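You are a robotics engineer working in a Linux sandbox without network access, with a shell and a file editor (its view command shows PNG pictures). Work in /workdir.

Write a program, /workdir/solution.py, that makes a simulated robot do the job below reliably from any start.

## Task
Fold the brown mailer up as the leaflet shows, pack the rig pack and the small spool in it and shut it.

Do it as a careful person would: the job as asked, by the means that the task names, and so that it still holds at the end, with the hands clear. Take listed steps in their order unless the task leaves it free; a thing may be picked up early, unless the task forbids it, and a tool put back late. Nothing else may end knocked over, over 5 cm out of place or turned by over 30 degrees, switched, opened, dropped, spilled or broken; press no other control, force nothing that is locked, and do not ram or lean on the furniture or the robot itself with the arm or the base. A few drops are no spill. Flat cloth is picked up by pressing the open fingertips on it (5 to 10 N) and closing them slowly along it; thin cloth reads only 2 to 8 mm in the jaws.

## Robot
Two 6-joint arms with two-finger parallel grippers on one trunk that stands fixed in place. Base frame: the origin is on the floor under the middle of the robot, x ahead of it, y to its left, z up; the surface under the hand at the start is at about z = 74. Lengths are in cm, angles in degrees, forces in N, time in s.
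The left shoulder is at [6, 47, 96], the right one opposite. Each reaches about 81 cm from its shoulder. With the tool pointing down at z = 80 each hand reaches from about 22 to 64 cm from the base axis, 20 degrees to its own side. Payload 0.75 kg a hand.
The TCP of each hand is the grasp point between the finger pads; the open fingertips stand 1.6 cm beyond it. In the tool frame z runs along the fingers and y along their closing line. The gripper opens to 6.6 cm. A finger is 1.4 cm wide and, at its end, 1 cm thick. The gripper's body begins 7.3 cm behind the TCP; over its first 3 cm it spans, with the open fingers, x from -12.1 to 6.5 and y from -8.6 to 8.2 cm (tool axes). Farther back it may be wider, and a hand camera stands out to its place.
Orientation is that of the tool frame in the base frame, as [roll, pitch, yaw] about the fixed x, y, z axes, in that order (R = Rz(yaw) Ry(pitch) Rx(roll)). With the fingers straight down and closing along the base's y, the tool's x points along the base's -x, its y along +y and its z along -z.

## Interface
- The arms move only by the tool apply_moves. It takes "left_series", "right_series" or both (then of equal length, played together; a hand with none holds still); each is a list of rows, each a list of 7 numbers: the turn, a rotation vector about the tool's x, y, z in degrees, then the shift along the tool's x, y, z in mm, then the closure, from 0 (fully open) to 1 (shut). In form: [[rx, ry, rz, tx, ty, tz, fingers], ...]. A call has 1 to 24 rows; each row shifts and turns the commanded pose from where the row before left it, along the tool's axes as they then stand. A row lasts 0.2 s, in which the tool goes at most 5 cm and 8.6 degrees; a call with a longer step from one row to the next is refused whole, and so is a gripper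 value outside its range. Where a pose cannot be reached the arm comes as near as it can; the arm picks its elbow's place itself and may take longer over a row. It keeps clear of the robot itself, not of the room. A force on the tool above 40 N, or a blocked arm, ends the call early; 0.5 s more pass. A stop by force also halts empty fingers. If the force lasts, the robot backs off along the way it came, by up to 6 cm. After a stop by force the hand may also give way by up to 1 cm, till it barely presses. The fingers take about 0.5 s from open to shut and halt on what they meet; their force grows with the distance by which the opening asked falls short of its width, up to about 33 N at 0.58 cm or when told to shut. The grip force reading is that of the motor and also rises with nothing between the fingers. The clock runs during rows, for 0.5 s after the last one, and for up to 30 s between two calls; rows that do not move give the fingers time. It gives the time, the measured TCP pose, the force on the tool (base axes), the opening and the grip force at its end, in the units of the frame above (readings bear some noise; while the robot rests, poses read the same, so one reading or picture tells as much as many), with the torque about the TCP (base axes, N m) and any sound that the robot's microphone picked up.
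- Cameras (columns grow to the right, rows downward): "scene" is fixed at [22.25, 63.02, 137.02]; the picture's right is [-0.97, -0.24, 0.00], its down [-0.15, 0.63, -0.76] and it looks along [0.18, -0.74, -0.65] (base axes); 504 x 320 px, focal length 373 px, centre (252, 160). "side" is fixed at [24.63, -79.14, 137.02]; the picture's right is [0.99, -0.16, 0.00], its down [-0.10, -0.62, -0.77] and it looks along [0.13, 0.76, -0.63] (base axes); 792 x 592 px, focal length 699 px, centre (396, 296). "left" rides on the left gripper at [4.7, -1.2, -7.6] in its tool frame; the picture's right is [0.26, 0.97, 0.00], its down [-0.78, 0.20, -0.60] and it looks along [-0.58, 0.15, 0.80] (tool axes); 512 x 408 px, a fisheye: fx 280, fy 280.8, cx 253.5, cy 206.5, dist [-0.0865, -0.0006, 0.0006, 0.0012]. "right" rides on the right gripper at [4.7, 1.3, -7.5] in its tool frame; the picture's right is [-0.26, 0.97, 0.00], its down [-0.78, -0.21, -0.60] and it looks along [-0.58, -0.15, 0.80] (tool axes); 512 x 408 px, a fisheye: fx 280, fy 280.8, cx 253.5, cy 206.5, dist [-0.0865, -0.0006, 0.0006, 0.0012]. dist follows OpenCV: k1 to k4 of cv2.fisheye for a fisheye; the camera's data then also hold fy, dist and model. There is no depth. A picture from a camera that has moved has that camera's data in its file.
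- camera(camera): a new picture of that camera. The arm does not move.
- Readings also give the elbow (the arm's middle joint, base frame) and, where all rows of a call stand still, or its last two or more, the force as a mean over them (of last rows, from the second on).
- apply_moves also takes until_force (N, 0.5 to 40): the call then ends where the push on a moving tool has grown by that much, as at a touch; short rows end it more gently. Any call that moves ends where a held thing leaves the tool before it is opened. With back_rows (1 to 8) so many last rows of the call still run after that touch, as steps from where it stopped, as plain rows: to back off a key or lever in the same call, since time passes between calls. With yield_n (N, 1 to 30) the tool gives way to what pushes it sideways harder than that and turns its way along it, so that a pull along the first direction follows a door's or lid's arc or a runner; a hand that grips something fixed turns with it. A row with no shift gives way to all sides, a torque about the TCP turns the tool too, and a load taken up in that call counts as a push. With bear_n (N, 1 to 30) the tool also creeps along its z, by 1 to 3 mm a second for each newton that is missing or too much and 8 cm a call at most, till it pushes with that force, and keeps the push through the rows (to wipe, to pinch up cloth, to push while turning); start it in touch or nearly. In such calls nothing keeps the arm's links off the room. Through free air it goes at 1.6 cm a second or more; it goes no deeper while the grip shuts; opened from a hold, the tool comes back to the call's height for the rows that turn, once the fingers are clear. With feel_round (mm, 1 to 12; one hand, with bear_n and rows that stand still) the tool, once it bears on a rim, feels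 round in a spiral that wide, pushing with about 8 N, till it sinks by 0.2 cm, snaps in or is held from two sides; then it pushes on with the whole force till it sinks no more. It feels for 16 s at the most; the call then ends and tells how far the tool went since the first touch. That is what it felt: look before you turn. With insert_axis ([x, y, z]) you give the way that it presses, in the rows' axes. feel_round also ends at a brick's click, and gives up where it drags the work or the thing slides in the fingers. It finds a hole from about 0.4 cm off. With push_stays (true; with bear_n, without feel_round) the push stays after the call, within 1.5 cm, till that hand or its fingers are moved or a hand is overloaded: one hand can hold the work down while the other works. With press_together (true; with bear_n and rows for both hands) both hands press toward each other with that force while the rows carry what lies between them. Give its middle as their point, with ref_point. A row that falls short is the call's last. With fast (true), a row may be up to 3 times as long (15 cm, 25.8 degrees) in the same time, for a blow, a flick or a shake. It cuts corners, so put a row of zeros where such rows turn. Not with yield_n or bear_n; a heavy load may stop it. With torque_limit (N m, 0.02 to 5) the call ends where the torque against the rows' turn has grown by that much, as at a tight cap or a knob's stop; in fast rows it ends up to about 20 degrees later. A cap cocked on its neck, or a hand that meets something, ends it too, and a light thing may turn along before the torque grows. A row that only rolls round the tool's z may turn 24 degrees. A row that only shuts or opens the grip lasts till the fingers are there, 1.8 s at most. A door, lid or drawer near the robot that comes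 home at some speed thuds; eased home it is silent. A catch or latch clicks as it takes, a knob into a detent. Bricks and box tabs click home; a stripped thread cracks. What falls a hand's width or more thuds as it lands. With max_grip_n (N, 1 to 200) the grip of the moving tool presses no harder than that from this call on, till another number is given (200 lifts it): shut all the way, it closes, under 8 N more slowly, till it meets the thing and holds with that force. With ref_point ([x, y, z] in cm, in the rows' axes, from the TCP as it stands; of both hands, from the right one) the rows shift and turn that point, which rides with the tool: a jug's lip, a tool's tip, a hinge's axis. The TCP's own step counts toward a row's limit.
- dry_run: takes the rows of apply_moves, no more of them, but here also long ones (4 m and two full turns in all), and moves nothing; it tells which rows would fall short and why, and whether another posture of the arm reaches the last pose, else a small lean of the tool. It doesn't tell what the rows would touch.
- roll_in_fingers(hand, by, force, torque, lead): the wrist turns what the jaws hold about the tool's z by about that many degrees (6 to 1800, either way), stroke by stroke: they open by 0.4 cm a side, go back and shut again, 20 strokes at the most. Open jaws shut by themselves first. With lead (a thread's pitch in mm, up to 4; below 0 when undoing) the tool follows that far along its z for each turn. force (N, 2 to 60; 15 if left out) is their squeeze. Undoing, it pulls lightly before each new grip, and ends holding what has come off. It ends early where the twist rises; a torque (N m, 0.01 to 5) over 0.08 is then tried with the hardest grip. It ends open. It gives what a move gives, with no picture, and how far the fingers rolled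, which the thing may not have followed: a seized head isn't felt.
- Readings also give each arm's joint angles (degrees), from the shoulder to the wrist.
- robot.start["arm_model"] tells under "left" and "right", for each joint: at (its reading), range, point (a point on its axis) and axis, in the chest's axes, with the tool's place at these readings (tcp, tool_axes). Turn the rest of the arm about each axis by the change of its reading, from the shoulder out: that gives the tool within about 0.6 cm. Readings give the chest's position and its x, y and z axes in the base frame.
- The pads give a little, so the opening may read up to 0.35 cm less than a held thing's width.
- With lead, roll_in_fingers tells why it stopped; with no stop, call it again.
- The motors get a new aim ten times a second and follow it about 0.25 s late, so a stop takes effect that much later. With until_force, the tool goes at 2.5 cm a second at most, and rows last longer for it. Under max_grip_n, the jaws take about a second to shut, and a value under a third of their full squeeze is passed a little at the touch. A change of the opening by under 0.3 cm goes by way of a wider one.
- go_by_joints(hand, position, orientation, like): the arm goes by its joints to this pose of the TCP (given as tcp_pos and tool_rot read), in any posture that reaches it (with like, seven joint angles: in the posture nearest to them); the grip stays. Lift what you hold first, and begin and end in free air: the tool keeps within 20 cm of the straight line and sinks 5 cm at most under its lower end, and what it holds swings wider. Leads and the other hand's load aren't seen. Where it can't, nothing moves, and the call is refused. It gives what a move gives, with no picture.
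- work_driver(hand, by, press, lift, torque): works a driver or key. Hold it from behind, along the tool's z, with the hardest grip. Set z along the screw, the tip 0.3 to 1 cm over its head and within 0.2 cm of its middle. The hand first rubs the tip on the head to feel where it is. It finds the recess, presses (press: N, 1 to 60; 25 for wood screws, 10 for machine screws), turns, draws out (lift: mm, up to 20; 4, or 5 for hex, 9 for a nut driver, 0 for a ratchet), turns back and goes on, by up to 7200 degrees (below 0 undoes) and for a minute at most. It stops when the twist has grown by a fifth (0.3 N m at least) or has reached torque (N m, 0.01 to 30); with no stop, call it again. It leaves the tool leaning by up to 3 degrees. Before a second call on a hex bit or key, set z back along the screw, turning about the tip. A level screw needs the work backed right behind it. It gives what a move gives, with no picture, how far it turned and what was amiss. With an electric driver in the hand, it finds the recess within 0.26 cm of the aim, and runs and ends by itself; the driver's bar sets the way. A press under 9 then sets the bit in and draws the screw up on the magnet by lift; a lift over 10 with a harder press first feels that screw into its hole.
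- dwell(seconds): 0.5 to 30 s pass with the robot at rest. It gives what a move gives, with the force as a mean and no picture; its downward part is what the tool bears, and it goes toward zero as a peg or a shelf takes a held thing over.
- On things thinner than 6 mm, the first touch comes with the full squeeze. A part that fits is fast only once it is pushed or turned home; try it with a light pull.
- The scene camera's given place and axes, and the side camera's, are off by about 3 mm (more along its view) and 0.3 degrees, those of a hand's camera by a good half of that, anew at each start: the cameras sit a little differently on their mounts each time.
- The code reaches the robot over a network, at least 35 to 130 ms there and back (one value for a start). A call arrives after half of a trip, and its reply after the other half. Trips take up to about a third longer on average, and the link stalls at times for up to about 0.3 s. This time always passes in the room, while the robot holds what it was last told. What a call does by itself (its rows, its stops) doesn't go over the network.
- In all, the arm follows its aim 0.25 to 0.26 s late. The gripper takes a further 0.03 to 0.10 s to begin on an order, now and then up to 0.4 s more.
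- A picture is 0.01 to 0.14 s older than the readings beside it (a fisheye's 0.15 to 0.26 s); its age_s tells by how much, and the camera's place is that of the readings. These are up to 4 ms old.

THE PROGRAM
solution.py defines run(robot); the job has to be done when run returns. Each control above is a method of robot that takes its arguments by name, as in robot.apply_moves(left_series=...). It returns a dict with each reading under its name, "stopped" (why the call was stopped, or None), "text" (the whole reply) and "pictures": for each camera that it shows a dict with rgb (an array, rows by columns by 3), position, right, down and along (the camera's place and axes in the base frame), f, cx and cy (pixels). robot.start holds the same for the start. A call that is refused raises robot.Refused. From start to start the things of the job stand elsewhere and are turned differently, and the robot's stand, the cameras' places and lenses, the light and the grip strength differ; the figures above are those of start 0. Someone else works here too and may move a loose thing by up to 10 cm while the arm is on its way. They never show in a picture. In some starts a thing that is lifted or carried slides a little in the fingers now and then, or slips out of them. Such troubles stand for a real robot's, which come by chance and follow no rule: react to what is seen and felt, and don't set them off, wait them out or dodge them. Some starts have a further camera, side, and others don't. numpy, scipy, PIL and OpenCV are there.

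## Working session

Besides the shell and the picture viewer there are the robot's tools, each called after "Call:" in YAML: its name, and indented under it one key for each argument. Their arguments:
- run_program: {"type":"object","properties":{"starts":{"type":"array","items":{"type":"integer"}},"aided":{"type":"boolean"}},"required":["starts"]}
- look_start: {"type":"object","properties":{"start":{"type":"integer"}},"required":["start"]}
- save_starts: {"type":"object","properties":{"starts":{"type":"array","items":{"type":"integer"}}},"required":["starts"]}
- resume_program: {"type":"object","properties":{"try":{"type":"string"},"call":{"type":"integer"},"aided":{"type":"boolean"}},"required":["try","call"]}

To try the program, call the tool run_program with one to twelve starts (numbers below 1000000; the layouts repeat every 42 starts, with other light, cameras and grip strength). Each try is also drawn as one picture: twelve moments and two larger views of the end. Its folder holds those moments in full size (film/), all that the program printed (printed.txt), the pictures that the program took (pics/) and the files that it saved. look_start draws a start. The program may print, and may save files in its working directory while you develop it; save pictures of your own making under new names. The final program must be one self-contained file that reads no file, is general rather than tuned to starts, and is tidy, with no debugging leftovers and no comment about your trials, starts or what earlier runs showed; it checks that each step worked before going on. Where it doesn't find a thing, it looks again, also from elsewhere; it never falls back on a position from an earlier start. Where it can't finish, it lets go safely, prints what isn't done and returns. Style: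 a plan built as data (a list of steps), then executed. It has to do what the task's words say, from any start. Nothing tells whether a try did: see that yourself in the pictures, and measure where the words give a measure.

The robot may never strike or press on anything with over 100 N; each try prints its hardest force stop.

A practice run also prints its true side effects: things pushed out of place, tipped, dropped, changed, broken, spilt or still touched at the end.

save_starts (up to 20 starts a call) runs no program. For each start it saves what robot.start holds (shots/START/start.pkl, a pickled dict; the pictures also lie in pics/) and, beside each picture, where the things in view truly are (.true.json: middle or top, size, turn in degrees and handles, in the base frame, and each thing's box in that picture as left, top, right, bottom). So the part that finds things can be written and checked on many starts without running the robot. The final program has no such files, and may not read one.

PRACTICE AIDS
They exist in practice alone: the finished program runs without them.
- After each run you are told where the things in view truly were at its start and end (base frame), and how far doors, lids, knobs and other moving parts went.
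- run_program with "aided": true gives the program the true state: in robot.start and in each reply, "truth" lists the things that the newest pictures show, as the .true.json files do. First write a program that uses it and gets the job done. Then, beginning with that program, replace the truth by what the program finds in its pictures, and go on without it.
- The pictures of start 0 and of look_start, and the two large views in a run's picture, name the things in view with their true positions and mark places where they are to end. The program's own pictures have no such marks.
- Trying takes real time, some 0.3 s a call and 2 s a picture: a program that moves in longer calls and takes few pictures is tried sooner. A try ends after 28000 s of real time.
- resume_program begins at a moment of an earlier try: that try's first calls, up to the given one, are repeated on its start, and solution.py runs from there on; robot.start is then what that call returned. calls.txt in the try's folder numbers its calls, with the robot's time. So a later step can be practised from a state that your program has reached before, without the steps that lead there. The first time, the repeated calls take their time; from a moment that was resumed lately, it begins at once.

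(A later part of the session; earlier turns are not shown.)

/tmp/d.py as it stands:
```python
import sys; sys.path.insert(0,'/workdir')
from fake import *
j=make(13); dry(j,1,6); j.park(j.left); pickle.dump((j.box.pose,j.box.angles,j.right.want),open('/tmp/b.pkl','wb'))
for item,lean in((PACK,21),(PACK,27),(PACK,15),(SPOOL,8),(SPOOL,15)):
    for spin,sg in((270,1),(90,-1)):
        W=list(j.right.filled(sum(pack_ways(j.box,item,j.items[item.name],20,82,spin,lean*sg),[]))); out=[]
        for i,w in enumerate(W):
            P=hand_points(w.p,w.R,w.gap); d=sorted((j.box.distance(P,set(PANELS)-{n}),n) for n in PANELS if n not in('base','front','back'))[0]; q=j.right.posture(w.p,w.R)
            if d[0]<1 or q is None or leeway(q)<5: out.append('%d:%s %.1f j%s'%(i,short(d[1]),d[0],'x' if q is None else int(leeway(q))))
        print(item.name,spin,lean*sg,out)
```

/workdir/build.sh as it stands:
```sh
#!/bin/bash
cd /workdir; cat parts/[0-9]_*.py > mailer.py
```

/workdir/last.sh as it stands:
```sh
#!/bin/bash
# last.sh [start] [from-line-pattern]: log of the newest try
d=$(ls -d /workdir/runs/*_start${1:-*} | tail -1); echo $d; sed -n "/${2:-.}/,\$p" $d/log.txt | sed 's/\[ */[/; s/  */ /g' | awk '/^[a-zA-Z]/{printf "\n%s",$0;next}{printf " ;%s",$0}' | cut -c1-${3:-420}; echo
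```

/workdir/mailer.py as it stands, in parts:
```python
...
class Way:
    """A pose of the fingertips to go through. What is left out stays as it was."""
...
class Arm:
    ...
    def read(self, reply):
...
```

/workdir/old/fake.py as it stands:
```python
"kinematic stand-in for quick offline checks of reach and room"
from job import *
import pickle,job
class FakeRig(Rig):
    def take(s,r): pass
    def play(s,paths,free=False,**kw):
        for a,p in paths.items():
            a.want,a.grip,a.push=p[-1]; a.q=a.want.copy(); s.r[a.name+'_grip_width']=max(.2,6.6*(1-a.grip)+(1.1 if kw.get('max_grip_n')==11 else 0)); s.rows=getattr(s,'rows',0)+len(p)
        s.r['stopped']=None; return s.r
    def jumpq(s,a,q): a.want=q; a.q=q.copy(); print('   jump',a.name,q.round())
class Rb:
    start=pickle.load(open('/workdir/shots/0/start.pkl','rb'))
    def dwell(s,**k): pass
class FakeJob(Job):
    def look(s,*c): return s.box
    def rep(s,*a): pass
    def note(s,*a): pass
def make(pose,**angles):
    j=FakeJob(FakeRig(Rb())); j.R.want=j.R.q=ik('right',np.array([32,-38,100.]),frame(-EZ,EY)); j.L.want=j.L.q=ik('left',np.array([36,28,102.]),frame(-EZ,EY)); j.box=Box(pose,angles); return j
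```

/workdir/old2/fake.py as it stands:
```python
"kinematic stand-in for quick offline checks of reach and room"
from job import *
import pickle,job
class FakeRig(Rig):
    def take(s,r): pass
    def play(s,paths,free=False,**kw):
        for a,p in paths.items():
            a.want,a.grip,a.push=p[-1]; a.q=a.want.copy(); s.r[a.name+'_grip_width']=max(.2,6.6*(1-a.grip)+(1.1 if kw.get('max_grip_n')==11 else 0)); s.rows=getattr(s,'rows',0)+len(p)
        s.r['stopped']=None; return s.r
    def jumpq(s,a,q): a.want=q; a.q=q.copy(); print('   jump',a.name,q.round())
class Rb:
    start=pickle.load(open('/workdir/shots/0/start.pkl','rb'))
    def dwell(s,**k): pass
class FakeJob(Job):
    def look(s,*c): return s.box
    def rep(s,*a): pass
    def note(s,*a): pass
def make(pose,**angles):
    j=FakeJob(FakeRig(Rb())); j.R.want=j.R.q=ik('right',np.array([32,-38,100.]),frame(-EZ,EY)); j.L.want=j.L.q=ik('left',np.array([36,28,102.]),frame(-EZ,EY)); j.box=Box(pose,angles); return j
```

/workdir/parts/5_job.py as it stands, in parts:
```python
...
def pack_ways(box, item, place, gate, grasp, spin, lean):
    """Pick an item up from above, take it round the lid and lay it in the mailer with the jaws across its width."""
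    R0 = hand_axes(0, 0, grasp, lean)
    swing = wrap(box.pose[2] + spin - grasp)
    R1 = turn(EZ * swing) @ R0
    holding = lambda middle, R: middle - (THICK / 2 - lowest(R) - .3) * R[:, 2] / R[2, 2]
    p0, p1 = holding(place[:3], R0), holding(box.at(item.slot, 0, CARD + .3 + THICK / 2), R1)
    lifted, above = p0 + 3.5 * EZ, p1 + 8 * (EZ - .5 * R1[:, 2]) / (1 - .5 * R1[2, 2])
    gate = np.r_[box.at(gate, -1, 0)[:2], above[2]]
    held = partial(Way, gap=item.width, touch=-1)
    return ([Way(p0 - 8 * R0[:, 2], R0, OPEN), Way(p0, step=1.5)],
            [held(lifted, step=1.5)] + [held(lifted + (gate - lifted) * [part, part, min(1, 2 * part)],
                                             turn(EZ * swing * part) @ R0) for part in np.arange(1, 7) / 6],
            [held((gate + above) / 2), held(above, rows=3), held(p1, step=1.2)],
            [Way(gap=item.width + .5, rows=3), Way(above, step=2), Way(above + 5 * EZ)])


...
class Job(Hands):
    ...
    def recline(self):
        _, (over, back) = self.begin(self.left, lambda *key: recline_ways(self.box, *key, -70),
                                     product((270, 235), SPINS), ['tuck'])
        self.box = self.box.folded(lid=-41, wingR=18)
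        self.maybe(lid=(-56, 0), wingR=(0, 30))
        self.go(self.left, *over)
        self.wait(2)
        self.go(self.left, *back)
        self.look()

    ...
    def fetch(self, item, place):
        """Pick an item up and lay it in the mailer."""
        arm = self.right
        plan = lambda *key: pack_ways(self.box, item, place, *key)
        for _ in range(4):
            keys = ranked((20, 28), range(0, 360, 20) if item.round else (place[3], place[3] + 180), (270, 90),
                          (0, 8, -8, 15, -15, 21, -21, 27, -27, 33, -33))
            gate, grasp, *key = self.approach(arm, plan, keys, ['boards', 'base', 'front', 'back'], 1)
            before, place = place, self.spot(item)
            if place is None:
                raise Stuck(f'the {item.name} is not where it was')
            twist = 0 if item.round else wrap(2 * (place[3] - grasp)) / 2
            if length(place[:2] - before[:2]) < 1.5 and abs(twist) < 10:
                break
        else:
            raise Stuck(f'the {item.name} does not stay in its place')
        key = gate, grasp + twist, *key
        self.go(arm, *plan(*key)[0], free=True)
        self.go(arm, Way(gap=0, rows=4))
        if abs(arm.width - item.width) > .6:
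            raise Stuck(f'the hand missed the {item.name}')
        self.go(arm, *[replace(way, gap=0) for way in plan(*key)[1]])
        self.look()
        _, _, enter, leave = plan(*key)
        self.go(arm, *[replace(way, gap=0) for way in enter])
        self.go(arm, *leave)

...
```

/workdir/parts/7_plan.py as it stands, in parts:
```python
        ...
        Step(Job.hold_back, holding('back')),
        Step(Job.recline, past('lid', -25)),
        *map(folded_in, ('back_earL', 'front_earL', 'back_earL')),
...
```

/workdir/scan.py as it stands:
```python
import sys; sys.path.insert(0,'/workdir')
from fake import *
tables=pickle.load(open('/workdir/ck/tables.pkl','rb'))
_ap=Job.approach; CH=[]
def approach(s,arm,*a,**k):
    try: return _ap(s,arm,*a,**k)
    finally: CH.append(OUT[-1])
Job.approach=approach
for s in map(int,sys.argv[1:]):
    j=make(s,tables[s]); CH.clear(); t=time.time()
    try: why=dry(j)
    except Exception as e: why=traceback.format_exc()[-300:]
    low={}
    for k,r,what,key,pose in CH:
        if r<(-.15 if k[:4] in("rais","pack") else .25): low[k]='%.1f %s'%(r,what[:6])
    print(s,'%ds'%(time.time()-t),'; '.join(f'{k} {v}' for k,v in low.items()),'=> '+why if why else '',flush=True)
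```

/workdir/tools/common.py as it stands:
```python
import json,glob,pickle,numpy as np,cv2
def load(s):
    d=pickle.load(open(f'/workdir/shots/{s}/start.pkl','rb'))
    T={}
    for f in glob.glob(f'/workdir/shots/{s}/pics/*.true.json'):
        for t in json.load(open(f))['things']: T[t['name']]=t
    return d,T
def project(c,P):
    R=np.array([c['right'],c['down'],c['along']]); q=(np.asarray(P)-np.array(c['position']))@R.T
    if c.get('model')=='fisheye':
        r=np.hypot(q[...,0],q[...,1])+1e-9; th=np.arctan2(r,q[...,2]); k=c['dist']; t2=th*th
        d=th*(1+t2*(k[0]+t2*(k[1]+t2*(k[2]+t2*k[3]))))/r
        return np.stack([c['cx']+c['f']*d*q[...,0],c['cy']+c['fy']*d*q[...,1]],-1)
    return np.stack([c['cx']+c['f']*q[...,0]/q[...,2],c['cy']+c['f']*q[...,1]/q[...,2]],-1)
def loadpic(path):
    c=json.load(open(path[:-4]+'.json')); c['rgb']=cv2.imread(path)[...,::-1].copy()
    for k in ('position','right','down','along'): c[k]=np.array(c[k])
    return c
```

```bash
cd /workdir && sed -i 's/recline_ways(self.box, \*key, -70)/recline_ways(self.box, *key, -84)/; s/folded(lid=-41, wingR=18)/folded(lid=-49, wingR=18)/; s/self.maybe(lid=(-56, 0), wingR/self.maybe(lid=(-63, 0), wingR/' parts/5_job.py && sed -i "s/past('lid', -25)/past('lid', -38)/" parts/7_plan.py && sed -i 's/r<(-.15 if k\[:4\] in("rais","pack") else .25)/r<(-.15 if k[:4] in("rais",) else .25)/' scan.py && ./build.sh; export OMP_NUM_THREADS=1; python fake.py 13 | cut -c1-110 | sed -n '1p;14p;28,50p' & python scan.py 5 30 > /tmp/o2; wait; cat /tmp/o2; python scan.py 33 41 36 & python scan.py 23 2 20 > /tmp/o2; wait; cat /tmp/o2
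```

```text
None 25.71088147163391 1579
recline 1.5 joints (235, 210) [  35.   17. -106.]
pack rig pack 0.3 mailer (20, (82.0), 270, 21) [ 31.  11. -90.]
pack small spool 0.2 mailer (20, 160, 90, -8) [ 31.  11. -90.]
hold_lid 1.5 joints (34, 8.564147434377729, -1) [ 31.  11. -90.]
fold_wing L 1.2 joints (-20, 65, 180) [ 31.  11. -90.]
fold_tuck 1.2 joints ((180, 55), 180) [ 31.  11. -90.]
hold_tuck 1.5 joints (135, 4.525483399593904, 1) [ 31.  11. -90.]
fold_wing R 1.2 joints (0, 65, 90) [ 31.  11. -90.]
tuck_in 1.3 mailer (15, 270) [ 31.  11. -90.]
tuck_in 1.5 joints (3, 90) [ 31.  11. -90.]
press_lid 1.5 joints (90,) [ 31.  11. -90.]
5 30s pack small spool 0.2 mailer 
30 20s pack small spool 0.2 mailer 
33 28s hold_back -0.2 things; pack rig pack 0.0 joints; pack small spool 0.2 mailer 
41 19s ratchet front -0.1 stand; pack small spool 0.2 mailer 
36 18s pack small spool 0.2 mailer 
23 15s pack small spool 0.2 mailer 
2 23s pack small spool 0.2 mailer 
20 21s pack small spool 0.2 mailer 
```

```bash
cd /workdir && python /tmp/d.py | sed -n '1p;3p;7p;9p'
```

```text
rig pack 270 21 ['11:lid 0.4 j1', '12:lid 0.1 j1']
rig pack 270 27 ['11:lid 0.3 j6', '12:lid 0.1 j6']
small spool 270 8 ['11:lid 0.3 j8', '12:lid 0.1 j8']
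small spool 270 15 ['11:lid 0.3 j13', '12:lid 0.1 j13']
```

```bash
cd /workdir && python - <<'EOF'
def sub(path, old, new):
    s=open(path).read(); assert s.count(old)==1, (path, s.count(old), old[:60]); open(path,'w').write(s.replace(old,new))
J='parts/5_job.py'
sub(J,"held(above, rows=3), held(p1, step=1.2)],","held(above, rows=3), Way(p1, step=1.2, shun=('topL', 'topR'))],")
sub(J,"['boards', 'base', 'front', 'back'], 1)","['boards'], 1)")
EOF
./build.sh; export OMP_NUM_THREADS=1; python fake.py 13 | cut -c1-110 | grep pack & python scan.py 33 > /tmp/o2; wait; cat /tmp/o2; cat solution.py
```

```text
pack rig pack 0.3 joints (20, (82.0), 270, 21) [ 31.  11. -90.]
pack small spool 1.0 joints (20, 160, 90, -8) [ 31.  11. -90.]
33 25s hold_back -0.2 things; pack rig pack 0.0 joints 
import sys; sys.path.insert(0,'/workdir')
from harness import *
def run(robot):
    for st in PLAN: st.rounds=min(st.rounds,2)
    go(robot,trace=['close_left','close_right','seat','tuck_in','press_lid'])
```

Call:
run_program:
  starts: [13,5,7,30]
  aided: true

```text
start 13: the program ran to its end; ended at 650 s after 439 calls; force stops 0; side effects: none; picture: runs/080_start13/film.png
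truly, at the start (base frame, cm): brown mailer middle [37.4, 14.4, 74.1], turned -76.0 degrees; rig pack middle [43.8, -16.5, 75.7], turned -98.0 degrees; brown mailer inside top [37.7, 14.5, 74.3], turned -76.0 degrees; small spool middle [34.6, -15.1, 75.7], turned -98.0 degrees; order board middle [39.3, -15.8, 74.4], turned -98.0 degrees; brown mailer right inner wall middle [41.8, -3.2, 74.1], turned to -0.0 degrees (shut 90.0, open 0.0); brown mailer right wall top middle [41.0, -0.2, 74.1], turned to -0.0 degrees (shut 90.0, open 0.0); brown mailer right front ear middle [32.3, 2.0, 74.1], turned to -0.0 degrees (shut 90.0, open 0.0); brown mailer right outer wall middle [40.2, 3.0, 74.1], turned to -0.0 degrees (shut 90.0, open 0.0); brown mailer right back ear middle [47.7, 5.9, 74.1], turned to 0.0 degrees (shut 90.0, open 0.0); brown mailer front wall middle [29.6, 12.4, 74.1], turned to 0.0 degrees (shut 90.0, open 0.0); brown mailer left front ear middle [27.1, 22.8, 74.1], turned to -0.0 degrees (shut 90.0, open 0.0); brown mailer left outer wall middle [34.5, 25.8, 74.1], turned to -0.0 degrees (shut 90.0, open 0.0); brown mailer back wall middle [45.2, 16.3, 74.1], turned to -0.0 degrees (shut 90.0, open 0.0); yellow beaded hook middle [27.7, -35.8, 75.6], turned -82.0 degrees; brown mailer left wall top middle [33.7, 28.9, 74.1], turned to -0.0 degrees (shut 90.0, open 0.0)
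truly, at the end (base frame, cm): brown mailer middle [30.8, 11.2, 74.1], turned -90.0 degrees; rig pack middle [29.0, 15.1, 75.1], turned -12.0 degrees; brown mailer inside top [31.2, 11.2, 74.3], turned -90.0 degrees; small spool middle [28.5, 8.8, 75.1], turned -92.0 degrees; brown mailer left lid wing middle [36.1, 19.1, 85.3], turned to 84.0 degrees (shut 90.0, open 0.0); red beaded hook middle [45.9, -36.2, 75.6], turned -76.0 degrees; blue beaded hook middle [36.2, -37.6, 75.6], turned -96.0 degrees; red rig braid middle [45.8, -46.9, 75.0]; blue rig braid middle [37.0, -47.8, 75.0]; rig parts board middle [37.0, -47.5, 74.7], turned -90.0 degrees; brown mailer tuck flap middle [40.3, 11.2, 91.9], turned to 0.0 degrees (shut 90.0, open 0.0); yellow beaded hook middle [27.7, -35.8, 75.6], turned -82.0 degrees; yellow rig braid middle [29.0, -46.3, 75.0]; red lead weight middle [46.0, -55.7, 75.7], turned -95.0 degrees; brown mailer left wall top middle [30.8, 19.8, 80.0], turned to 87.6 degrees (shut 90.0, open 0.0); blue lead weight middle [37.0, -57.2, 75.7], turned -80.0 degrees
truly, parts that move: brown mailer right inner wall turns from 90 (shut) to 0 (open) degrees: -0 at the start, -0.1 to 109.4 on the way, 88.7 at the end; brown mailer right wall top turns from 90 (shut) to 0 (open) degrees: -0 at the start, -0.1 to 92.8 on the way, 90.6 at the end; brown mailer right front ear turns from 90 (shut) to 0 (open) degrees: -0 at the start, -29.4 to 144.6 on the way, 89.4 at the end; brown mailer right outer wall turns from 90 (shut) to 0 (open) degrees: -0 at the start, -0.1 to 90.4 on the way, 89.4 at the end; brown mailer right back ear turns from 90 (shut) to 0 (open) degrees: 0 at the start, -3.3 to 152.9 on the way, 89.4 at the end; brown mailer front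 wall turns from 90 (shut) to 0 (open) degrees: 0 at the start, 0 to 149.2 on the way, 83.8 at the end; brown mailer left front ear turns from 90 (shut) to 0 (open) degrees: -0 at the start, -29.4 to 133.4 on the way, 89.4 at the end; brown mailer left outer wall turns from 90 (shut) to 0 (open) degrees: -0 at the start, -0.2 to 90.4 on the way, 89.4 at the end
FAILED folding the left wing and the tuck flap

start 5: the program ran to its end; ended at 496 s after 338 calls; force stops 0; side effects: none; picture: runs/080_start5/film.png
truly, at the start (base frame, cm): brown mailer middle [36.6, 16.7, 74.1], turned -69.0 degrees; rig pack middle [44.3, -14.1, 75.7], turned -111.0 degrees; brown mailer inside top [36.9, 16.8, 74.3], turned -69.0 degrees; small spool middle [35.6, -10.8, 75.7], turned -111.0 degrees; order board middle [40.1, -12.5, 74.4], turned -111.0 degrees; brown mailer right inner wall middle [43.2, -0.2, 74.1], turned to -0.0 degrees (shut 90.0, open 0.0); brown mailer right front ear middle [33.1, 3.8, 74.1], turned to -0.0 degrees (shut 90.0, open 0.0); brown mailer right wall top middle [42.0, 2.7, 74.1], turned to -0.0 degrees (shut 90.0, open 0.0); brown mailer left back ear middle [40.0, 29.6, 74.1], turned to 0.0 degrees (shut 90.0, open 0.0); brown mailer left outer wall middle [32.3, 27.6, 74.1], turned to -0.0 degrees (shut 90.0, open 0.0); brown mailer right outer wall middle [40.9, 5.8, 74.1], turned to -0.0 degrees (shut 90.0, open 0.0); brown mailer left wall top middle [31.1, 30.6, 74.1], turned to -0.0 degrees (shut 90.0, open 0.0); brown mailer back wall middle [44.1, 19.6, 74.1], turned to -0.0 degrees (shut 90.0, open 0.0); brown mailer left lid wing middle [47.8, 31.7, 74.1], turned to 0.0 degrees (shut 90.0, open 0.0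); brown mailer left inner wall middle [29.9, 33.6, 74.1], turned to -0.0 degrees (shut 90.0, open 0.0); brown mailer left front ear middle [25.3, 23.8, 74.1], turned to -0.0 degrees (shut 90.0, open 0.0)
truly, at the end (base frame, cm): brown mailer middle [30.7, 12.2, 74.1], turned -91.0 degrees; rig pack middle [44.3, -14.1, 75.7], turned -111.0 degrees; brown mailer inside top [31.1, 12.2, 74.3], turned -91.0 degrees; small spool middle [35.6, -10.8, 75.7], turned -111.0 degrees; brown mailer left lid wing middle [39.6, 21.8, 83.5], turned to 0.3 degrees (shut 90.0, open 0.0); red beaded hook middle [45.9, -31.2, 75.6], turned -76.0 degrees; red rig braid middle [45.8, -41.9, 75.0]; blue rig braid middle [37.0, -42.8, 75.0]; blue beaded hook middle [36.2, -32.6, 75.6], turned -96.0 degrees; rig parts board middle [37.0, -42.5, 74.7], turned -90.0 degrees; red lead weight middle [46.0, -50.7, 75.7], turned -95.0 degrees; yellow rig braid middle [29.0, -41.3, 75.0]; blue lead weight middle [37.0, -52.2, 75.7], turned -80.0 degrees; yellow beaded hook middle [27.7, -30.8, 75.6], turned -82.0 degrees; yellow lead weight middle [29.6, -49.7, 75.7], turned -104.0 degrees; brown mailer tuck flap middle [44.7, 11.9, 88.8], turned to -1.3 degrees (shut 90.0, open 0.0)
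truly, parts that move: brown mailer right inner wall turns from 90 (shut) to 0 (open) degrees: -0 at the start, -0 to 110 on the way, 85.5 at the end; brown mailer right front ear turns from 90 (shut) to 0 (open) degrees: -0 at the start, -26 to 147.6 on the way, 89.4 at the end; brown mailer right wall top turns from 90 (shut) to 0 (open) degrees: -0 at the start, -0 to 96.4 on the way, 93.7 at the end; brown mailer left back ear turns from 90 (shut) to 0 (open) degrees: 0 at the start, -14.8 to 148.5 on the way, 89.4 at the end; brown mailer left outer wall turns from 90 (shut) to 0 (open) degrees: -0 at the start, -0 to 90.5 on the way, 89.5 at the end; brown mailer right outer wall turns from 90 (shut) to 0 (open) degrees: -0 at the start, -0.1 to 90.5 on the way, 89.5 at the end; brown mailer left wall top turns from 90 (shut) to 0 (open) degrees: -0 at the start, -0 to 95 on the way, 92.7 at the end; brown mailer back wall turns from 90 (shut) to 0 (open) degrees: -0 at the start, -0.3 to 130.7 on the way, 89.5 at the end
FAILED packing the rig pack

start 7: the program ran to its end; ended at 502 s after 357 calls; force stops 1, the hardest at 40 N; side effects: none; picture: runs/080_start7/film.png
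truly, at the start (base frame, cm): brown mailer middle [33.1, 13.1, 74.1], turned -73.0 degrees; rig pack middle [37.9, -22.4, 75.7], turned -104.0 degrees; brown mailer inside top [33.5, 13.3, 74.3], turned -73.0 degrees; small spool middle [28.8, -20.2, 75.7], turned -104.0 degrees; order board middle [33.5, -21.3, 74.4], turned -104.0 degrees; red beaded hook middle [45.9, -36.2, 75.6], turned -76.0 degrees; blue beaded hook middle [36.2, -37.6, 75.6], turned -96.0 degrees; brown mailer front wall middle [25.5, 10.7, 74.1], turned to 0.0 degrees (shut 90.0, open 0.0); brown mailer back wall middle [40.8, 15.6, 74.1], turned to -0.0 degrees (shut 90.0, open 0.0); brown mailer left outer wall middle [29.6, 24.4, 74.1], turned to -0.0 degrees (shut 90.0, open 0.0); brown mailer left front ear middle [22.4, 21.0, 74.1], turned to -0.0 degrees (shut 90.0, open 0.0); brown mailer left back ear middle [37.5, 25.8, 74.1], turned to 0.0 degrees (shut 90.0, open 0.0); yellow beaded hook middle [27.7, -35.8, 75.6], turned -82.0 degrees; brown mailer left wall top middle [28.6, 27.4, 74.1], turned to -0.0 degrees (shut 90.0, open 0.0); brown mailer right outer wall middle [36.7, 1.9, 74.1], turned to -0.0 degrees (shut 90.0, open 0.0); brown mailer right front ear middle [28.8, 0.5, 74.1], turned to -0.0 degrees (shut 90.0, open 0.0)
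truly, at the end (base frame, cm): brown mailer middle [31.0, 12.0, 74.2], turned -91.0 degrees; rig pack middle [37.9, -22.4, 75.7], turned -104.0 degrees; brown mailer inside top [31.4, 12.0, 74.3], turned -91.0 degrees; small spool middle [28.8, -20.2, 75.7], turned -104.0 degrees; brown mailer left lid wing middle [39.9, 21.7, 83.5], turned to 0.3 degrees (shut 90.0, open 0.0); red beaded hook middle [45.9, -36.2, 75.6], turned -76.0 degrees; blue beaded hook middle [36.2, -37.6, 75.6], turned -96.0 degrees; red rig braid middle [45.8, -46.9, 75.0]; blue rig braid middle [37.0, -47.8, 75.0]; rig parts board middle [37.0, -47.5, 74.7], turned -90.0 degrees; yellow beaded hook middle [27.7, -35.8, 75.6], turned -82.0 degrees; yellow rig braid middle [29.0, -46.3, 75.0]; brown mailer left wall top middle [31.1, 20.5, 80.0], turned to 88.9 degrees (shut 90.0, open 0.0); brown mailer tuck flap middle [45.1, 11.9, 88.8], turned to -1.3 degrees (shut 90.0, open 0.0); red lead weight middle [46.0, -55.7, 75.7], turned -95.0 degrees; blue lead weight middle [37.0, -57.2, 75.7], turned -80.0 degrees
truly, parts that move: brown mailer front wall turns from 90 (shut) to 0 (open) degrees: 0 at the start, 0 to 152.6 on the way, 86.8 at the end; brown mailer back wall turns from 90 (shut) to 0 (open) degrees: -0 at the start, -0.4 to 130.8 on the way, 89.2 at the end; brown mailer left outer wall turns from 90 (shut) to 0 (open) degrees: -0 at the start, -0 to 90.4 on the way, 89.5 at the end; brown mailer left front ear turns from 90 (shut) to 0 (open) degrees: -0 at the start, -42.4 to 154.8 on the way, 89.4 at the end; brown mailer left back ear turns from 90 (shut) to 0 (open) degrees: 0 at the start, -13 to 155 on the way, 89.4 at the end; brown mailer left wall top turns from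 90 (shut) to 0 (open) degrees: -0 at the start, -0.1 to 98.4 on the way, 88.9 at the end; brown mailer right outer wall turns from 90 (shut) to 0 (open) degrees: -0 at the start, -0.1 to 90.4 on the way, 89.5 at the end; brown mailer right front ear turns from 90 (shut) to 0 (open) degrees: -0 at the start, -42.4 to 143.6 on the way, 89.4 at the end
FAILED packing the rig pack

start 30: the program ran to its end; ended at 669 s after 445 calls; force stops 0; side effects: none; picture: runs/080_start30/film.png
truly, at the start (base frame, cm): brown mailer middle [39.6, 15.3, 74.1], turned -85.0 degrees; rig pack middle [42.0, -21.9, 75.7], turned 158.0 degrees; brown mailer inside top [40.0, 15.4, 74.3], turned -85.0 degrees; small spool middle [45.5, -13.3, 75.7], turned 158.0 degrees; brown mailer right inner wall middle [41.1, -2.7, 74.1], turned to -0.0 degrees (shut 90.0, open 0.0); order board middle [43.7, -17.8, 74.4], turned 158.0 degrees; brown mailer front wall middle [31.7, 14.7, 74.1], turned to 0.0 degrees (shut 90.0, open 0.0); brown mailer right wall top middle [40.9, 0.4, 74.1], turned to -0.0 degrees (shut 90.0, open 0.0); brown mailer right front ear middle [32.7, 4.0, 74.1], turned to -0.0 degrees (shut 90.0, open 0.0); brown mailer right outer wall middle [40.6, 3.6, 74.1], turned to -0.0 degrees (shut 90.0, open 0.0); brown mailer left front ear middle [30.9, 25.4, 74.1], turned to -0.0 degrees (shut 90.0, open 0.0); brown mailer left outer wall middle [38.7, 27.1, 74.1], turned to -0.0 degrees (shut 90.0, open 0.0); brown mailer back wall middle [47.7, 16.0, 74.1], turned to -0.0 degrees (shut 90.0, open 0.0); brown mailer left wall top middle [38.4, 30.3, 74.1], turned to -0.0 degrees (shut 90.0, open 0.0); brown mailer right back ear middle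 [48.4, 5.3, 74.1], turned to 0.0 degrees (shut 90.0, open 0.0); brown mailer left back ear middle [46.6, 26.7, 74.1], turned to 0.0 degrees (shut 90.0, open 0.0)
truly, at the end (base frame, cm): brown mailer middle [30.5, 11.6, 74.1], turned -88.0 degrees; rig pack middle [28.6, 15.6, 75.1], turned -9.0 degrees; brown mailer inside top [30.9, 11.6, 74.3], turned -88.0 degrees; small spool middle [28.3, 8.5, 75.1], turned 170.0 degrees; blue beaded hook middle [41.2, -37.6, 75.6], turned -96.0 degrees; brown mailer left lid wing middle [35.3, 19.7, 85.3], turned to 84.2 degrees (shut 90.0, open 0.0); yellow beaded hook middle [32.7, -35.8, 75.6], turned -82.0 degrees; red beaded hook middle [50.9, -36.2, 75.6], turned -76.0 degrees; blue rig braid middle [42.0, -47.8, 75.0]; yellow rig braid middle [34.1, -46.3, 75.0]; rig parts board middle [42.0, -47.5, 74.7], turned -90.0 degrees; red rig braid middle [50.8, -46.9, 75.0]; brown mailer tuck flap middle [39.6, 11.9, 92.0], turned to 0.1 degrees (shut 90.0, open 0.0); yellow lead weight middle [34.6, -54.7, 75.7], turned -104.0 degrees; blue lead weight middle [42.0, -57.2, 75.7], turned -80.0 degrees; brown mailer left wall top middle [30.3, 20.1, 79.9], turned to 91.0 degrees (shut 90.0, open 0.0)
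truly, parts that move: brown mailer right inner wall turns from 90 (shut) to 0 (open) degrees: -0 at the start, -0 to 110 on the way, 87.6 at the end; brown mailer front wall turns from 90 (shut) to 0 (open) degrees: 0 at the start, 0 to 149.2 on the way, 84.1 at the end; brown mailer right wall top turns from 90 (shut) to 0 (open) degrees: -0 at the start, -0 to 96.2 on the way, 91.7 at the end; brown mailer right front ear turns from 90 (shut) to 0 (open) degrees: -0 at the start, -29.2 to 141.2 on the way, 89.4 at the end; brown mailer right outer wall turns from 90 (shut) to 0 (open) degrees: -0 at the start, -0.1 to 90.4 on the way, 89.5 at the end; brown mailer left front ear turns from 90 (shut) to 0 (open) degrees: -0 at the start, -29.2 to 140.5 on the way, 89.4 at the end; brown mailer left outer wall turns from 90 (shut) to 0 (open) degrees: -0 at the start, -0 to 90.4 on the way, 89.5 at the end; brown mailer back wall turns from 90 (shut) to 0 (open) degrees: -0 at the start, -0.2 to 129.7 on the way, 84 at the end
FAILED folding the left wing and the tuck flap
```

```bash
cd /workdir; for s in 13 30; do ./last.sh $s "^raise_back" 330 | sed 's/ ; ~[^;]*//g; s/; ~[^;]*//g'; done
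```

```text
/workdir/runs/080_start13

raise_back c133 ; 158,2.2,-1 0.5 table ; @148 35.9,16.1,-98 back=71 beL=5 
hold_back c150 ; 36,7.42,1  ; @159 back=90 
recline c162 ; 270,180  ; @174 lid=-79 wR=48 
fold_ear back_earL c177 ; 35,40,330  ; @187 beL=90 
fold_ear front_earL c190 ; 15,38,270  ; @199 35.5,15.6,-95 front=78 beR=4 feL=73 wR=45 
fold_ear front_earL c202 ; 15,38,270  ; @211 feL=78 
right_front c214 ; 150  ; @217 front=87 
close_left c227 ; -0.4,180,8 ; 239 heard: click ; @241 feL=89 oL=90 tL=79 iL=100 <feL-9>
seat L c244 ; -0.4,180,8  ; @246 beR=1  ; @251 tL=90 iL=90 <feL-8>
tip_up c254 ; -1,180,0  ; @258 34.5,16.1,-89 front=84 lid=-47 wR=26 <wR+15 lid-24> ; -1,180,7 
fold_ear back_earR c267 ; 35,25,210  ; @270 32.3,13.1,-90 tip=10 TILT9  ; @277 beR=88 TILT9 
fold_ear front_earR c280 ; 15,38,180  ; @289 feR=83 TILT10 
close_right c292; -0.4,180,14 0.7 things; 308 heard: click ; @310 31.4,11.7,-92 feR=89 oR
seat R c313 ; -0.4,180,14  ; @320 tR=93 iR=86 <iR+24 tR-25 feR-6>
pack rig pack c323 ; item side [44. -16.2 75.8 81.7] <[ 0.2 0.3 0. -0.3]>  ; 20,81.7,270,27 -0.3 mailer ; item side [44.3 -16.4 75.8 82.7] <[0.5 0.1 0. 0.7]>  ; item right [31.6 14.4 75.8 -1.9] <[0.2 0.2 0.7 0.1]> inbox [-2.6 -0.1 1.1]
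pack small spool c340 ; item side NONE  ; 20,160,270,8  ; item right [34.4 -15.4 75.8 562.5] <[-0.2 -0.3 0. 0. ]>  ; @349 back=84  ; item right [31.5 9.3 75.8 -0.2] <[ 0.3 0.5 -0.3 0. ]> TILT21 inbox [ 2.9 -0.1 2.1]
hold_lid c354 ; 22,7.66,1  ; @356 <wR-26> ; @362 lid=-9 wR=-0 TILT1 <wR+23>
fold_wing L c364 ; -20,65,180  ; @366 TILT1 <tR-6> ; @373 wL=83 
fold_wing L c376 ; -20,65,180 
fold_tuck c388 ; 180,55,180  ; @397 30.5,11.4,-89 TILT1 
fold_tuck c400 ; 180,55,180 
fold_tuck c412 ; 180,55,180 
fold_tuck c424 ; 180,55,180 
FAILED folding the left wing and the tuck flap
end call 436 t=636 real=1212/1089

/workdir/runs/080_start30

raise_back c153 ; 158,2.2,-1 0.4 table ; stop 162 row 5 (left hand): the held thing left the tool; the commanded pose is ; @170 36.3,15.5,-95 back=72 beL=3 
hold_back c172 ; 36,7.42,1  ; @181 back=90 
recline c184 ; 270,180  ; @196 lid=-79 wR=32 
fold_ear back_earL c199 ; 35,40,330  ; @209 35.8,15.3,-93 beL=85 
fold_ear front_earL c212 ; 15,38,180  ; @221 front=78 lid=-76 beR=3 feL=80 
right_front c224 ; 60  ; @233 front=87 
close_left c236 ; -1.1,180,8 ; 248 heard: click ; @250 34.8,15.2,-91 beL=89 feL=89 oL=90 tL=81 iL=98 TILT1 <tL+20 iL-9>
seat L c253 ; -0.4,180,8  ; @260 tL=93 iL=86 <tL+18 iL-19>
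tip_up c263 ; -1,180,0  ; @267 34.3,14.1,-82 front=84 lid=-45 wR=20 <tL+6 wR+11 lid-23> ; -1,180,7  ; @271 <feL-5>
fold_ear back_earR c276 ; 35,25,210  ; @279 31.9,13.3,-90 tip=10 TILT9  ; @286 beR=88 TILT9 
fold_ear front_earR c289 ; 15,38,180  ; @298 feR=81 TILT9 
close_right c301 ; -0.4,180,8 ; 313 heard: click ; @315 31.3,11.3,-90 feR=89 oR=90 tR=79 iR=100 tip=0 <iR+5 feR+5 feL-6 beR+5>
seat R c318 ; -0.4,180,8  ; @325 tR=95 iR=85 <iR+20 tR-21>
pack rig pack c328 ; item right [41.7 -22.7 75.8 157.8] <[-0.3 -0.8 0. -0.2]>  ; 20,158,90,-27 -0.6 mailer ; STUCK the right arm has no room for the mailer
pack rig pack c333 ; item right [41.7 -22.7 75.8 158.4] <[-0.3 -0.8 0. 0.4]>  ; 20,158,90,-27 0.1 mailer ; item right [42.1 -22.6 75.8 877.9] <[ 0.1 -0.7 0. -0.1]>  ; item right [31.3 14. 75.8 0.7] <[ 0.1 -0.8 0.7 0.7]> inbox [-3.6 -0.1 1.1]
pack small spool c346 ; item side NONE  ; 20,340,90,-8  ; item right [45.5 -14.1 75.8 -720. ] <[ 0. -0.8 0. 0. ]>  ; @355 back=84  ; item right [31.3 7.8 75.8 480. ] <[ 0. -0.6 0.7 0. ]> inbox [ 2.8 -0. 1.1]
hold_lid c360 ; 22,7.66,-1  ; @362 tR=92 iR=87 <wR-20> ; @368 31.0,11.0,-89 lid=-9 wR=1 <wR+18>
fold_wing L c370 ; -20,65,180  ; @379 wL=81 
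fold_wing L c382 ; -20,65,180  ; @391 wL=85 
fold_tuck c394 ; 180,55,180  ; @403 30.3,10.9,-88 
fold_tuck c406 ; 180,55,180 
fold_tuck c418 ; 180,55,180 
fold_tuck c430 ; 180,55,180 
FAILED folding the left wing and the tuck flap
end call 442 t=655 real=1207/1082
```

```bash
cd /workdir && for s in 5 7; do sed -i '/^    ~/d' runs/080_start$s/log.txt; ./last.sh $s "." 230 ; done
```

```text
/workdir/runs/080_start5

survey c0 ; blank off [0.3 -0.6 0. ] ; scene 1 [0. -0.1 0.3 -0.3 -0.2 -0.1] rms [0.0, 0.0, 0.0, 0.02, 0.02, 0.01] ; right 7 [0.3 0.4 0. -3.2 0.9 0.7 0.1 -0.1 -0. -0.1 -0.1 -0.1] rms [0.04, 0.06, 0.1, 0.28, 0.18, 0.13] ; left 7 [-0
ratchet back_earL c30 ; 180,0  ; @32 36.9,16.1,-69  ; @40 37.4,15.2,-69 beL=23 
ratchet back_earL c42 ; 180,0  ; @52 beL=40 
carry c54 ; 180,2.2,-1 0.3 table ; @63 35.7,18.7,-83 beL=43 
ratchet front c65 ; 0,0  ; @75 front=10 
ratchet front c77 ; 0,0  ; @87 36.9,18.5,-82 front=24 
ratchet front c89 ; 0,0  ; @99 38.7,18.5,-82 front=33 
crease_front c101 ; 11.5,35,180  ; 30,15  ; @117 front=86 feL=-10 feR=-10 
carry c122 ; 180,2.2,-1 0.5 table ; @125 <feL+7 front-9> ; @132 35.8,18.7,-82 <beL-5>
raise_back c134 ; 158,2.2,-1 0.4 table ; stop 143 row 5 (left hand): the held thing left the tool; the commanded pose is ; @151 36.6,16.1,-88 back=72 beL=-1 
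hold_back c153 ; 30,6.93,1 0.5 joints ; @162 back=90 
recline c165 ; 235,180  ; @177 lid=-56 wR=36 <wR-9>
fold_ear back_earL c180 ; 35,40,330  ; @183 lid=-47 wR=32 <lid-12> ; @190 beL=85 
fold_ear front_earL c193 ; 15,38,180  ; @196 <[0.4 0.1 1. ]> ; @203 front=78 lid=-44 feL=81 <feL-6>
right_front c206 ; 60  ; @209 <feL-7> ; @216 front=87 
close_left c219 ; -1.1,180,8  ; 232 heard: click ; @234 beL=89 feL=89 oL=90 tL=80 iL=99 TILT1 
seat L c237 ; -0.4,180,8  ; @244 tL=94 iL=86 <tL+16 iL-20>
tip_up c247 ; -1,180,7  ; @251 37.4,16.2,-86 wR=22 <wR+10>
fold_ear back_earR c256 ; 35,25,210  ; @259 32.0,13.2,-90 tip=10 TILT9  ; @266 beR=87 TILT9 
fold_ear front_earR c269 ; 15,38,270  ; @278 feR=85 TILT9 
close_right c281 ; -0.4,180,14  ; @285 lift=4 TILT9  ; 297 heard: click ; @299 31.0,11.7,-91 beR=89 feR=89 oR=90 tR=81 iR=98 lift=0 tip=0 <iR+8 tR-6>
seat R c302 ; -0.4,180,14  ; @309 tR=94 iR=86 <iR+18 tR-15>
pack rig pack c312 ; item side [44.6 -14.8 75.8 69.7] <[ 0.3 -0.7 0. 0.7]>  ; 20,69.7,270,27 -0.8 mailer ; STUCK the right arm has no room for the mailer
pack rig pack c319 ; item side [44.6 -14.8 75.8 69.7] <[ 0.3 -0.7 0. 0.7]>  ; 20,69.7,270,27 -0.6 mailer ; STUCK the right arm has no room for the mailer
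pack rig pack c325 ; item side [44.6 -14.8 75.8 69.7] <[ 0.3 -0.7 0. 0.7]>  ; 20,69.7,270,27 -0.6 mailer ; STUCK the right arm has no room for the mailer
pack rig pack c331 ; item side [44.6 -14.8 75.8 69.7] <[ 0.3 -0.7 0. 0.7]>  ; 20,69.7,270,27 -0.6 mailer ; STUCK the right arm has no room for the mailer
FAILED packing the rig pack
end call 337 t=482 real=906/801

/workdir/runs/080_start7

survey c0 ; blank off [0.1 -0.5 0. ] ; scene 1 [-0. 0.3 0.5 -0.2 -0.1 -0.1] rms [0.01, 0.04, 0.06, 0.06, 0.04, 0.03] ; right 7 [-0.2 -0.3 -0.1 1.1 0.2 0.3 0.1 -0.9 -0.2 -0.1 0.2 -0. ] rms [0.13, 0.09, 0.06, 0.21, 0.23, 0.15] ; lef
drag c30 ; 3,180  ; @32 33.2,12.6,-73  ; @36 34.9,16.6,-75 
ratchet back_earL c38 ; 180,0  ; @48 35.3,15.9,-76 beL=22 
ratchet back_earL c50 ; 180,0  ; @60 beL=41 
carry c62 ; 180,2.2,-1 0.4 table ; @71 35.9,18.3,-83 beL=43 
ratchet front c73 ; 0,0  ; stop 81 row 2 (left hand): 40 N  ; STUCK 
ratchet front c86 ; 0,0  ; @97 37.2,18.2,-82 front=13 
ratchet front c99 ; 0,0  ; @108 38.5,18.2,-81 front=24 
ratchet front c110 ; 0,0  ; @119 front=33 
crease_front c121 ; 11.5,45,180  ; 30,15  ; @137 39.3,18.0,-81 front=89 feL=-19 feR=-19 
carry c142 ; 180,2.2,-1 0.5 table ; @152 36.0,19.2,-82 
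raise_back c154 ; 158,2.2,-1 0.5 table ; @169 36.4,15.6,-94 back=73 beL=1 
hold_back c171 ; 36,7.42,1  ; @180 back=90 
recline c183 ; 270,180  ; @195 lid=-78 wR=38 <wR-9>
fold_ear back_earL c198 ; 35,40,330  ; @208 beL=88 <beL-5>
fold_ear front_earL c211 ; 15,38,180  ; @221 36.1,15.3,-92 front=78 beR=3 feL=77 
fold_ear front_earL c224 ; 15,38,180  ; @233 feL=90 
right_front c236 ; 60  ; @246 front=89 
close_left c249 ; -1.1,180,8  ; 262 heard: click ; @264 oL=90 tL=80 iL=99 TILT1 
seat L c267 ; -0.4,180,8  ; @274 tL=90 iL=90 <tL-18 iL+17>
tip_up c277 ; -1,180,0  ; @281 35.2,15.4,-87 lid=-45 wR=19 <back+5 wR+17 lid-12>
fold_ear back_earR c286 ; 35,25,210  ; @289 32.1,13.2,-90 tip=10 TILT9  ; @296 beR=89 TILT9 
fold_ear front_earR c299 ; 15,38,270  ; @308 feR=82 TILT9 
close_right c311 ; -0.4,180,14 0.7 things ; 324 heard: click ; @326 31.1,11.5,-91 feR=89 oR=90 tR=79 iR=100 tip=0 <feL-6>
seat R c329 ; -0.4,180,14  ; @331 <feL-6> ; @336 tR=95 iR=84 <iR+29 tR-30>
pack rig pack c339 ; item right [37.9 -23.1 75.8 77.5] <[-0. -0.7 0. 1.5]>  ; 20,77.5,90,-27 -0.8 mailer ; STUCK the right arm has no room for the mailer
pack rig pack c344 ; item right [37.8 -23.1 75.8 77. ] <[-0.1 -0.7 0. 1. ]>  ; 20,77,90,-27 -0.6 mailer ; STUCK the right arm has no room for the mailer
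pack rig pack c348 ; item right [37.8 -23.1 75.8 77.7] <[-0.1 -0.7 0. 1.7]>  ; 20,77.7,90,-27 -0.6 mailer ; STUCK the right arm has no room for the mailer
pack rig pack c352 ; item right [37.8 -23.1 75.8 77.7] <[-0.1 -0.7 0. 1.7]>  ; 20,77.7,90,-27 -0.6 mailer ; STUCK the right arm has no room for the mailer
FAILED packing the rig pack
end call 356 t=490 real=921/822
```

```bash
cd /workdir && ls runs/080_start13/film | tr '\n' ' '; ls runs/080_start13/*.pkl | grep -v ck_ | tail -22 | xargs -n1 basename | tr '\n' ' '; python tools/looks.py 80:13:349 80:13:390 80:13:397 >/dev/null; grep -n "tuck" old2/*.py old/*.py 2>/dev/null | cut -c1-210 | head -24
```

```text
00_0s.png 01_92s.png 02_141s.png 03_249s.png 04_341s.png 05_389s.png 06_480s.png 07_523s.png 08_559s.png 09_590s.png 10_610s.png 11_650s.png look_282.pkl look_289.pkl look_296.pkl look_310.pkl look_315.pkl look_320.pkl look_335.pkl look_349.pkl look_356.pkl look_362.pkl look_366.pkl look_373.pkl look_378.pkl look_385.pkl look_390.pkl look_397.pkl look_402.pkl look_409.pkl look_414.pkl look_421.pkl look_426.pkl look_433.pkl old2/core.py:253:HINGES={'front':(None,(0,-5.15),(0,-1)),'back':(None,(0,5.15),(0,1)),'lid':('back',(0,10.95),(0,1)),'tuck':('lid',(0,20.96),(0,1))}
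old2/exp.py:65:NAMES={'fw':'front','bw':'back','l':'lid','tf':'tuck','lfe':'fearL','rfe':'fearR','lbe':'bearL','rbe':'bearR','llw':'wingL','rlw':'wingR','low':'outerL','row':'outerR','lwt':'topL','rwt':'topR','
old2/geo.py:5:        'lid':both_sides([(7.85,10.95),(7.85,20.96)]),'tuck':both_sides([(7.3,20.96),(7.3,24),(7.0,25.1),(6.2,25.9),(5.1,26.2)])}
old2/job.py:18:class Stuck(Exception): pass
old2/job.py:68:        if least[0]<0: raise Stuck('no room')
old2/job.py:82:        if slack<-1.5: raise Stuck('no way')
old2/job.py:94:            if not depth: raise Stuck('no way')
old2/job.py:98:        if r['stopped']: raise Stuck(r['stopped'])
old2/job.py:125:            except Stuck: s.rig.jump(a,a.now[0]+6*EZ,a.now[1])
old2/job.py:127:        raise Stuck('ratchet')
old2/job.py:140:        if not .05<s.rig.r[a.name+'_grip_width']<1.4: raise Stuck('missed')
old2/job.py:153:        raise Stuck('drag')
old2/job.py:225:            b=box.folded(lid=angle); P,o=b.panel('tuck'); R=box.tool(az,20,spin)
old2/job.py:230:        s.push('tuck',{(az,spin):s.lid_ways(az,spin,top) for az in(270,235) for spin in range(0,360,30)},2)
old2/job.py:299:        fork,shut,lead=options[s.start(a,{k:v[0]+v[2][-1:] for k,v in options.items()},('lid','wingR','tuck'))]
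old2/job.py:308:    def tuck(s,top=118):
old2/job.py:312:                R=s.box.tool(az,tilt,spin); options[az,tilt,spin]=s.push_ways('tuck',(-4,24.4),top,lambda e:R,62)
old2/job.py:313:        s.push('tuck',options,2)
old2/job.py:314:    def hold_tuck(s):
old2/job.py:319:                options[az,sign]=s.pinched(box,[box],'tuck',at,edge,az,sign,1.3)
old2/job.py:320:        fork,shut,lead=options[s.start(a,{k:v[0]+v[2][-1:] for k,v in options.items()},('tuck',))]
old2/job.py:330:        box=s.box; ways=[]; ahead=-box.R[:,1]; lid,tuck=box.angles['lid'],box.angles['tuck']
old2/job.py:331:        keys=np.array([[lid,tuck,0],[15,80,0],[30,95,0],[44,112,10],[55,120,19],[68,118,28]])
old2/job.py:333:            lid,tuck,tilt=[np.interp(t,range(len(keys)),k) for k in keys.T]; b=Box(box.pose-[*(ahead[:2]*max(tuck-70,0)*.028),0],box.angles).folded(lid=lid,tuck=tuck); R=box.tool(270,tilt,spin);
```

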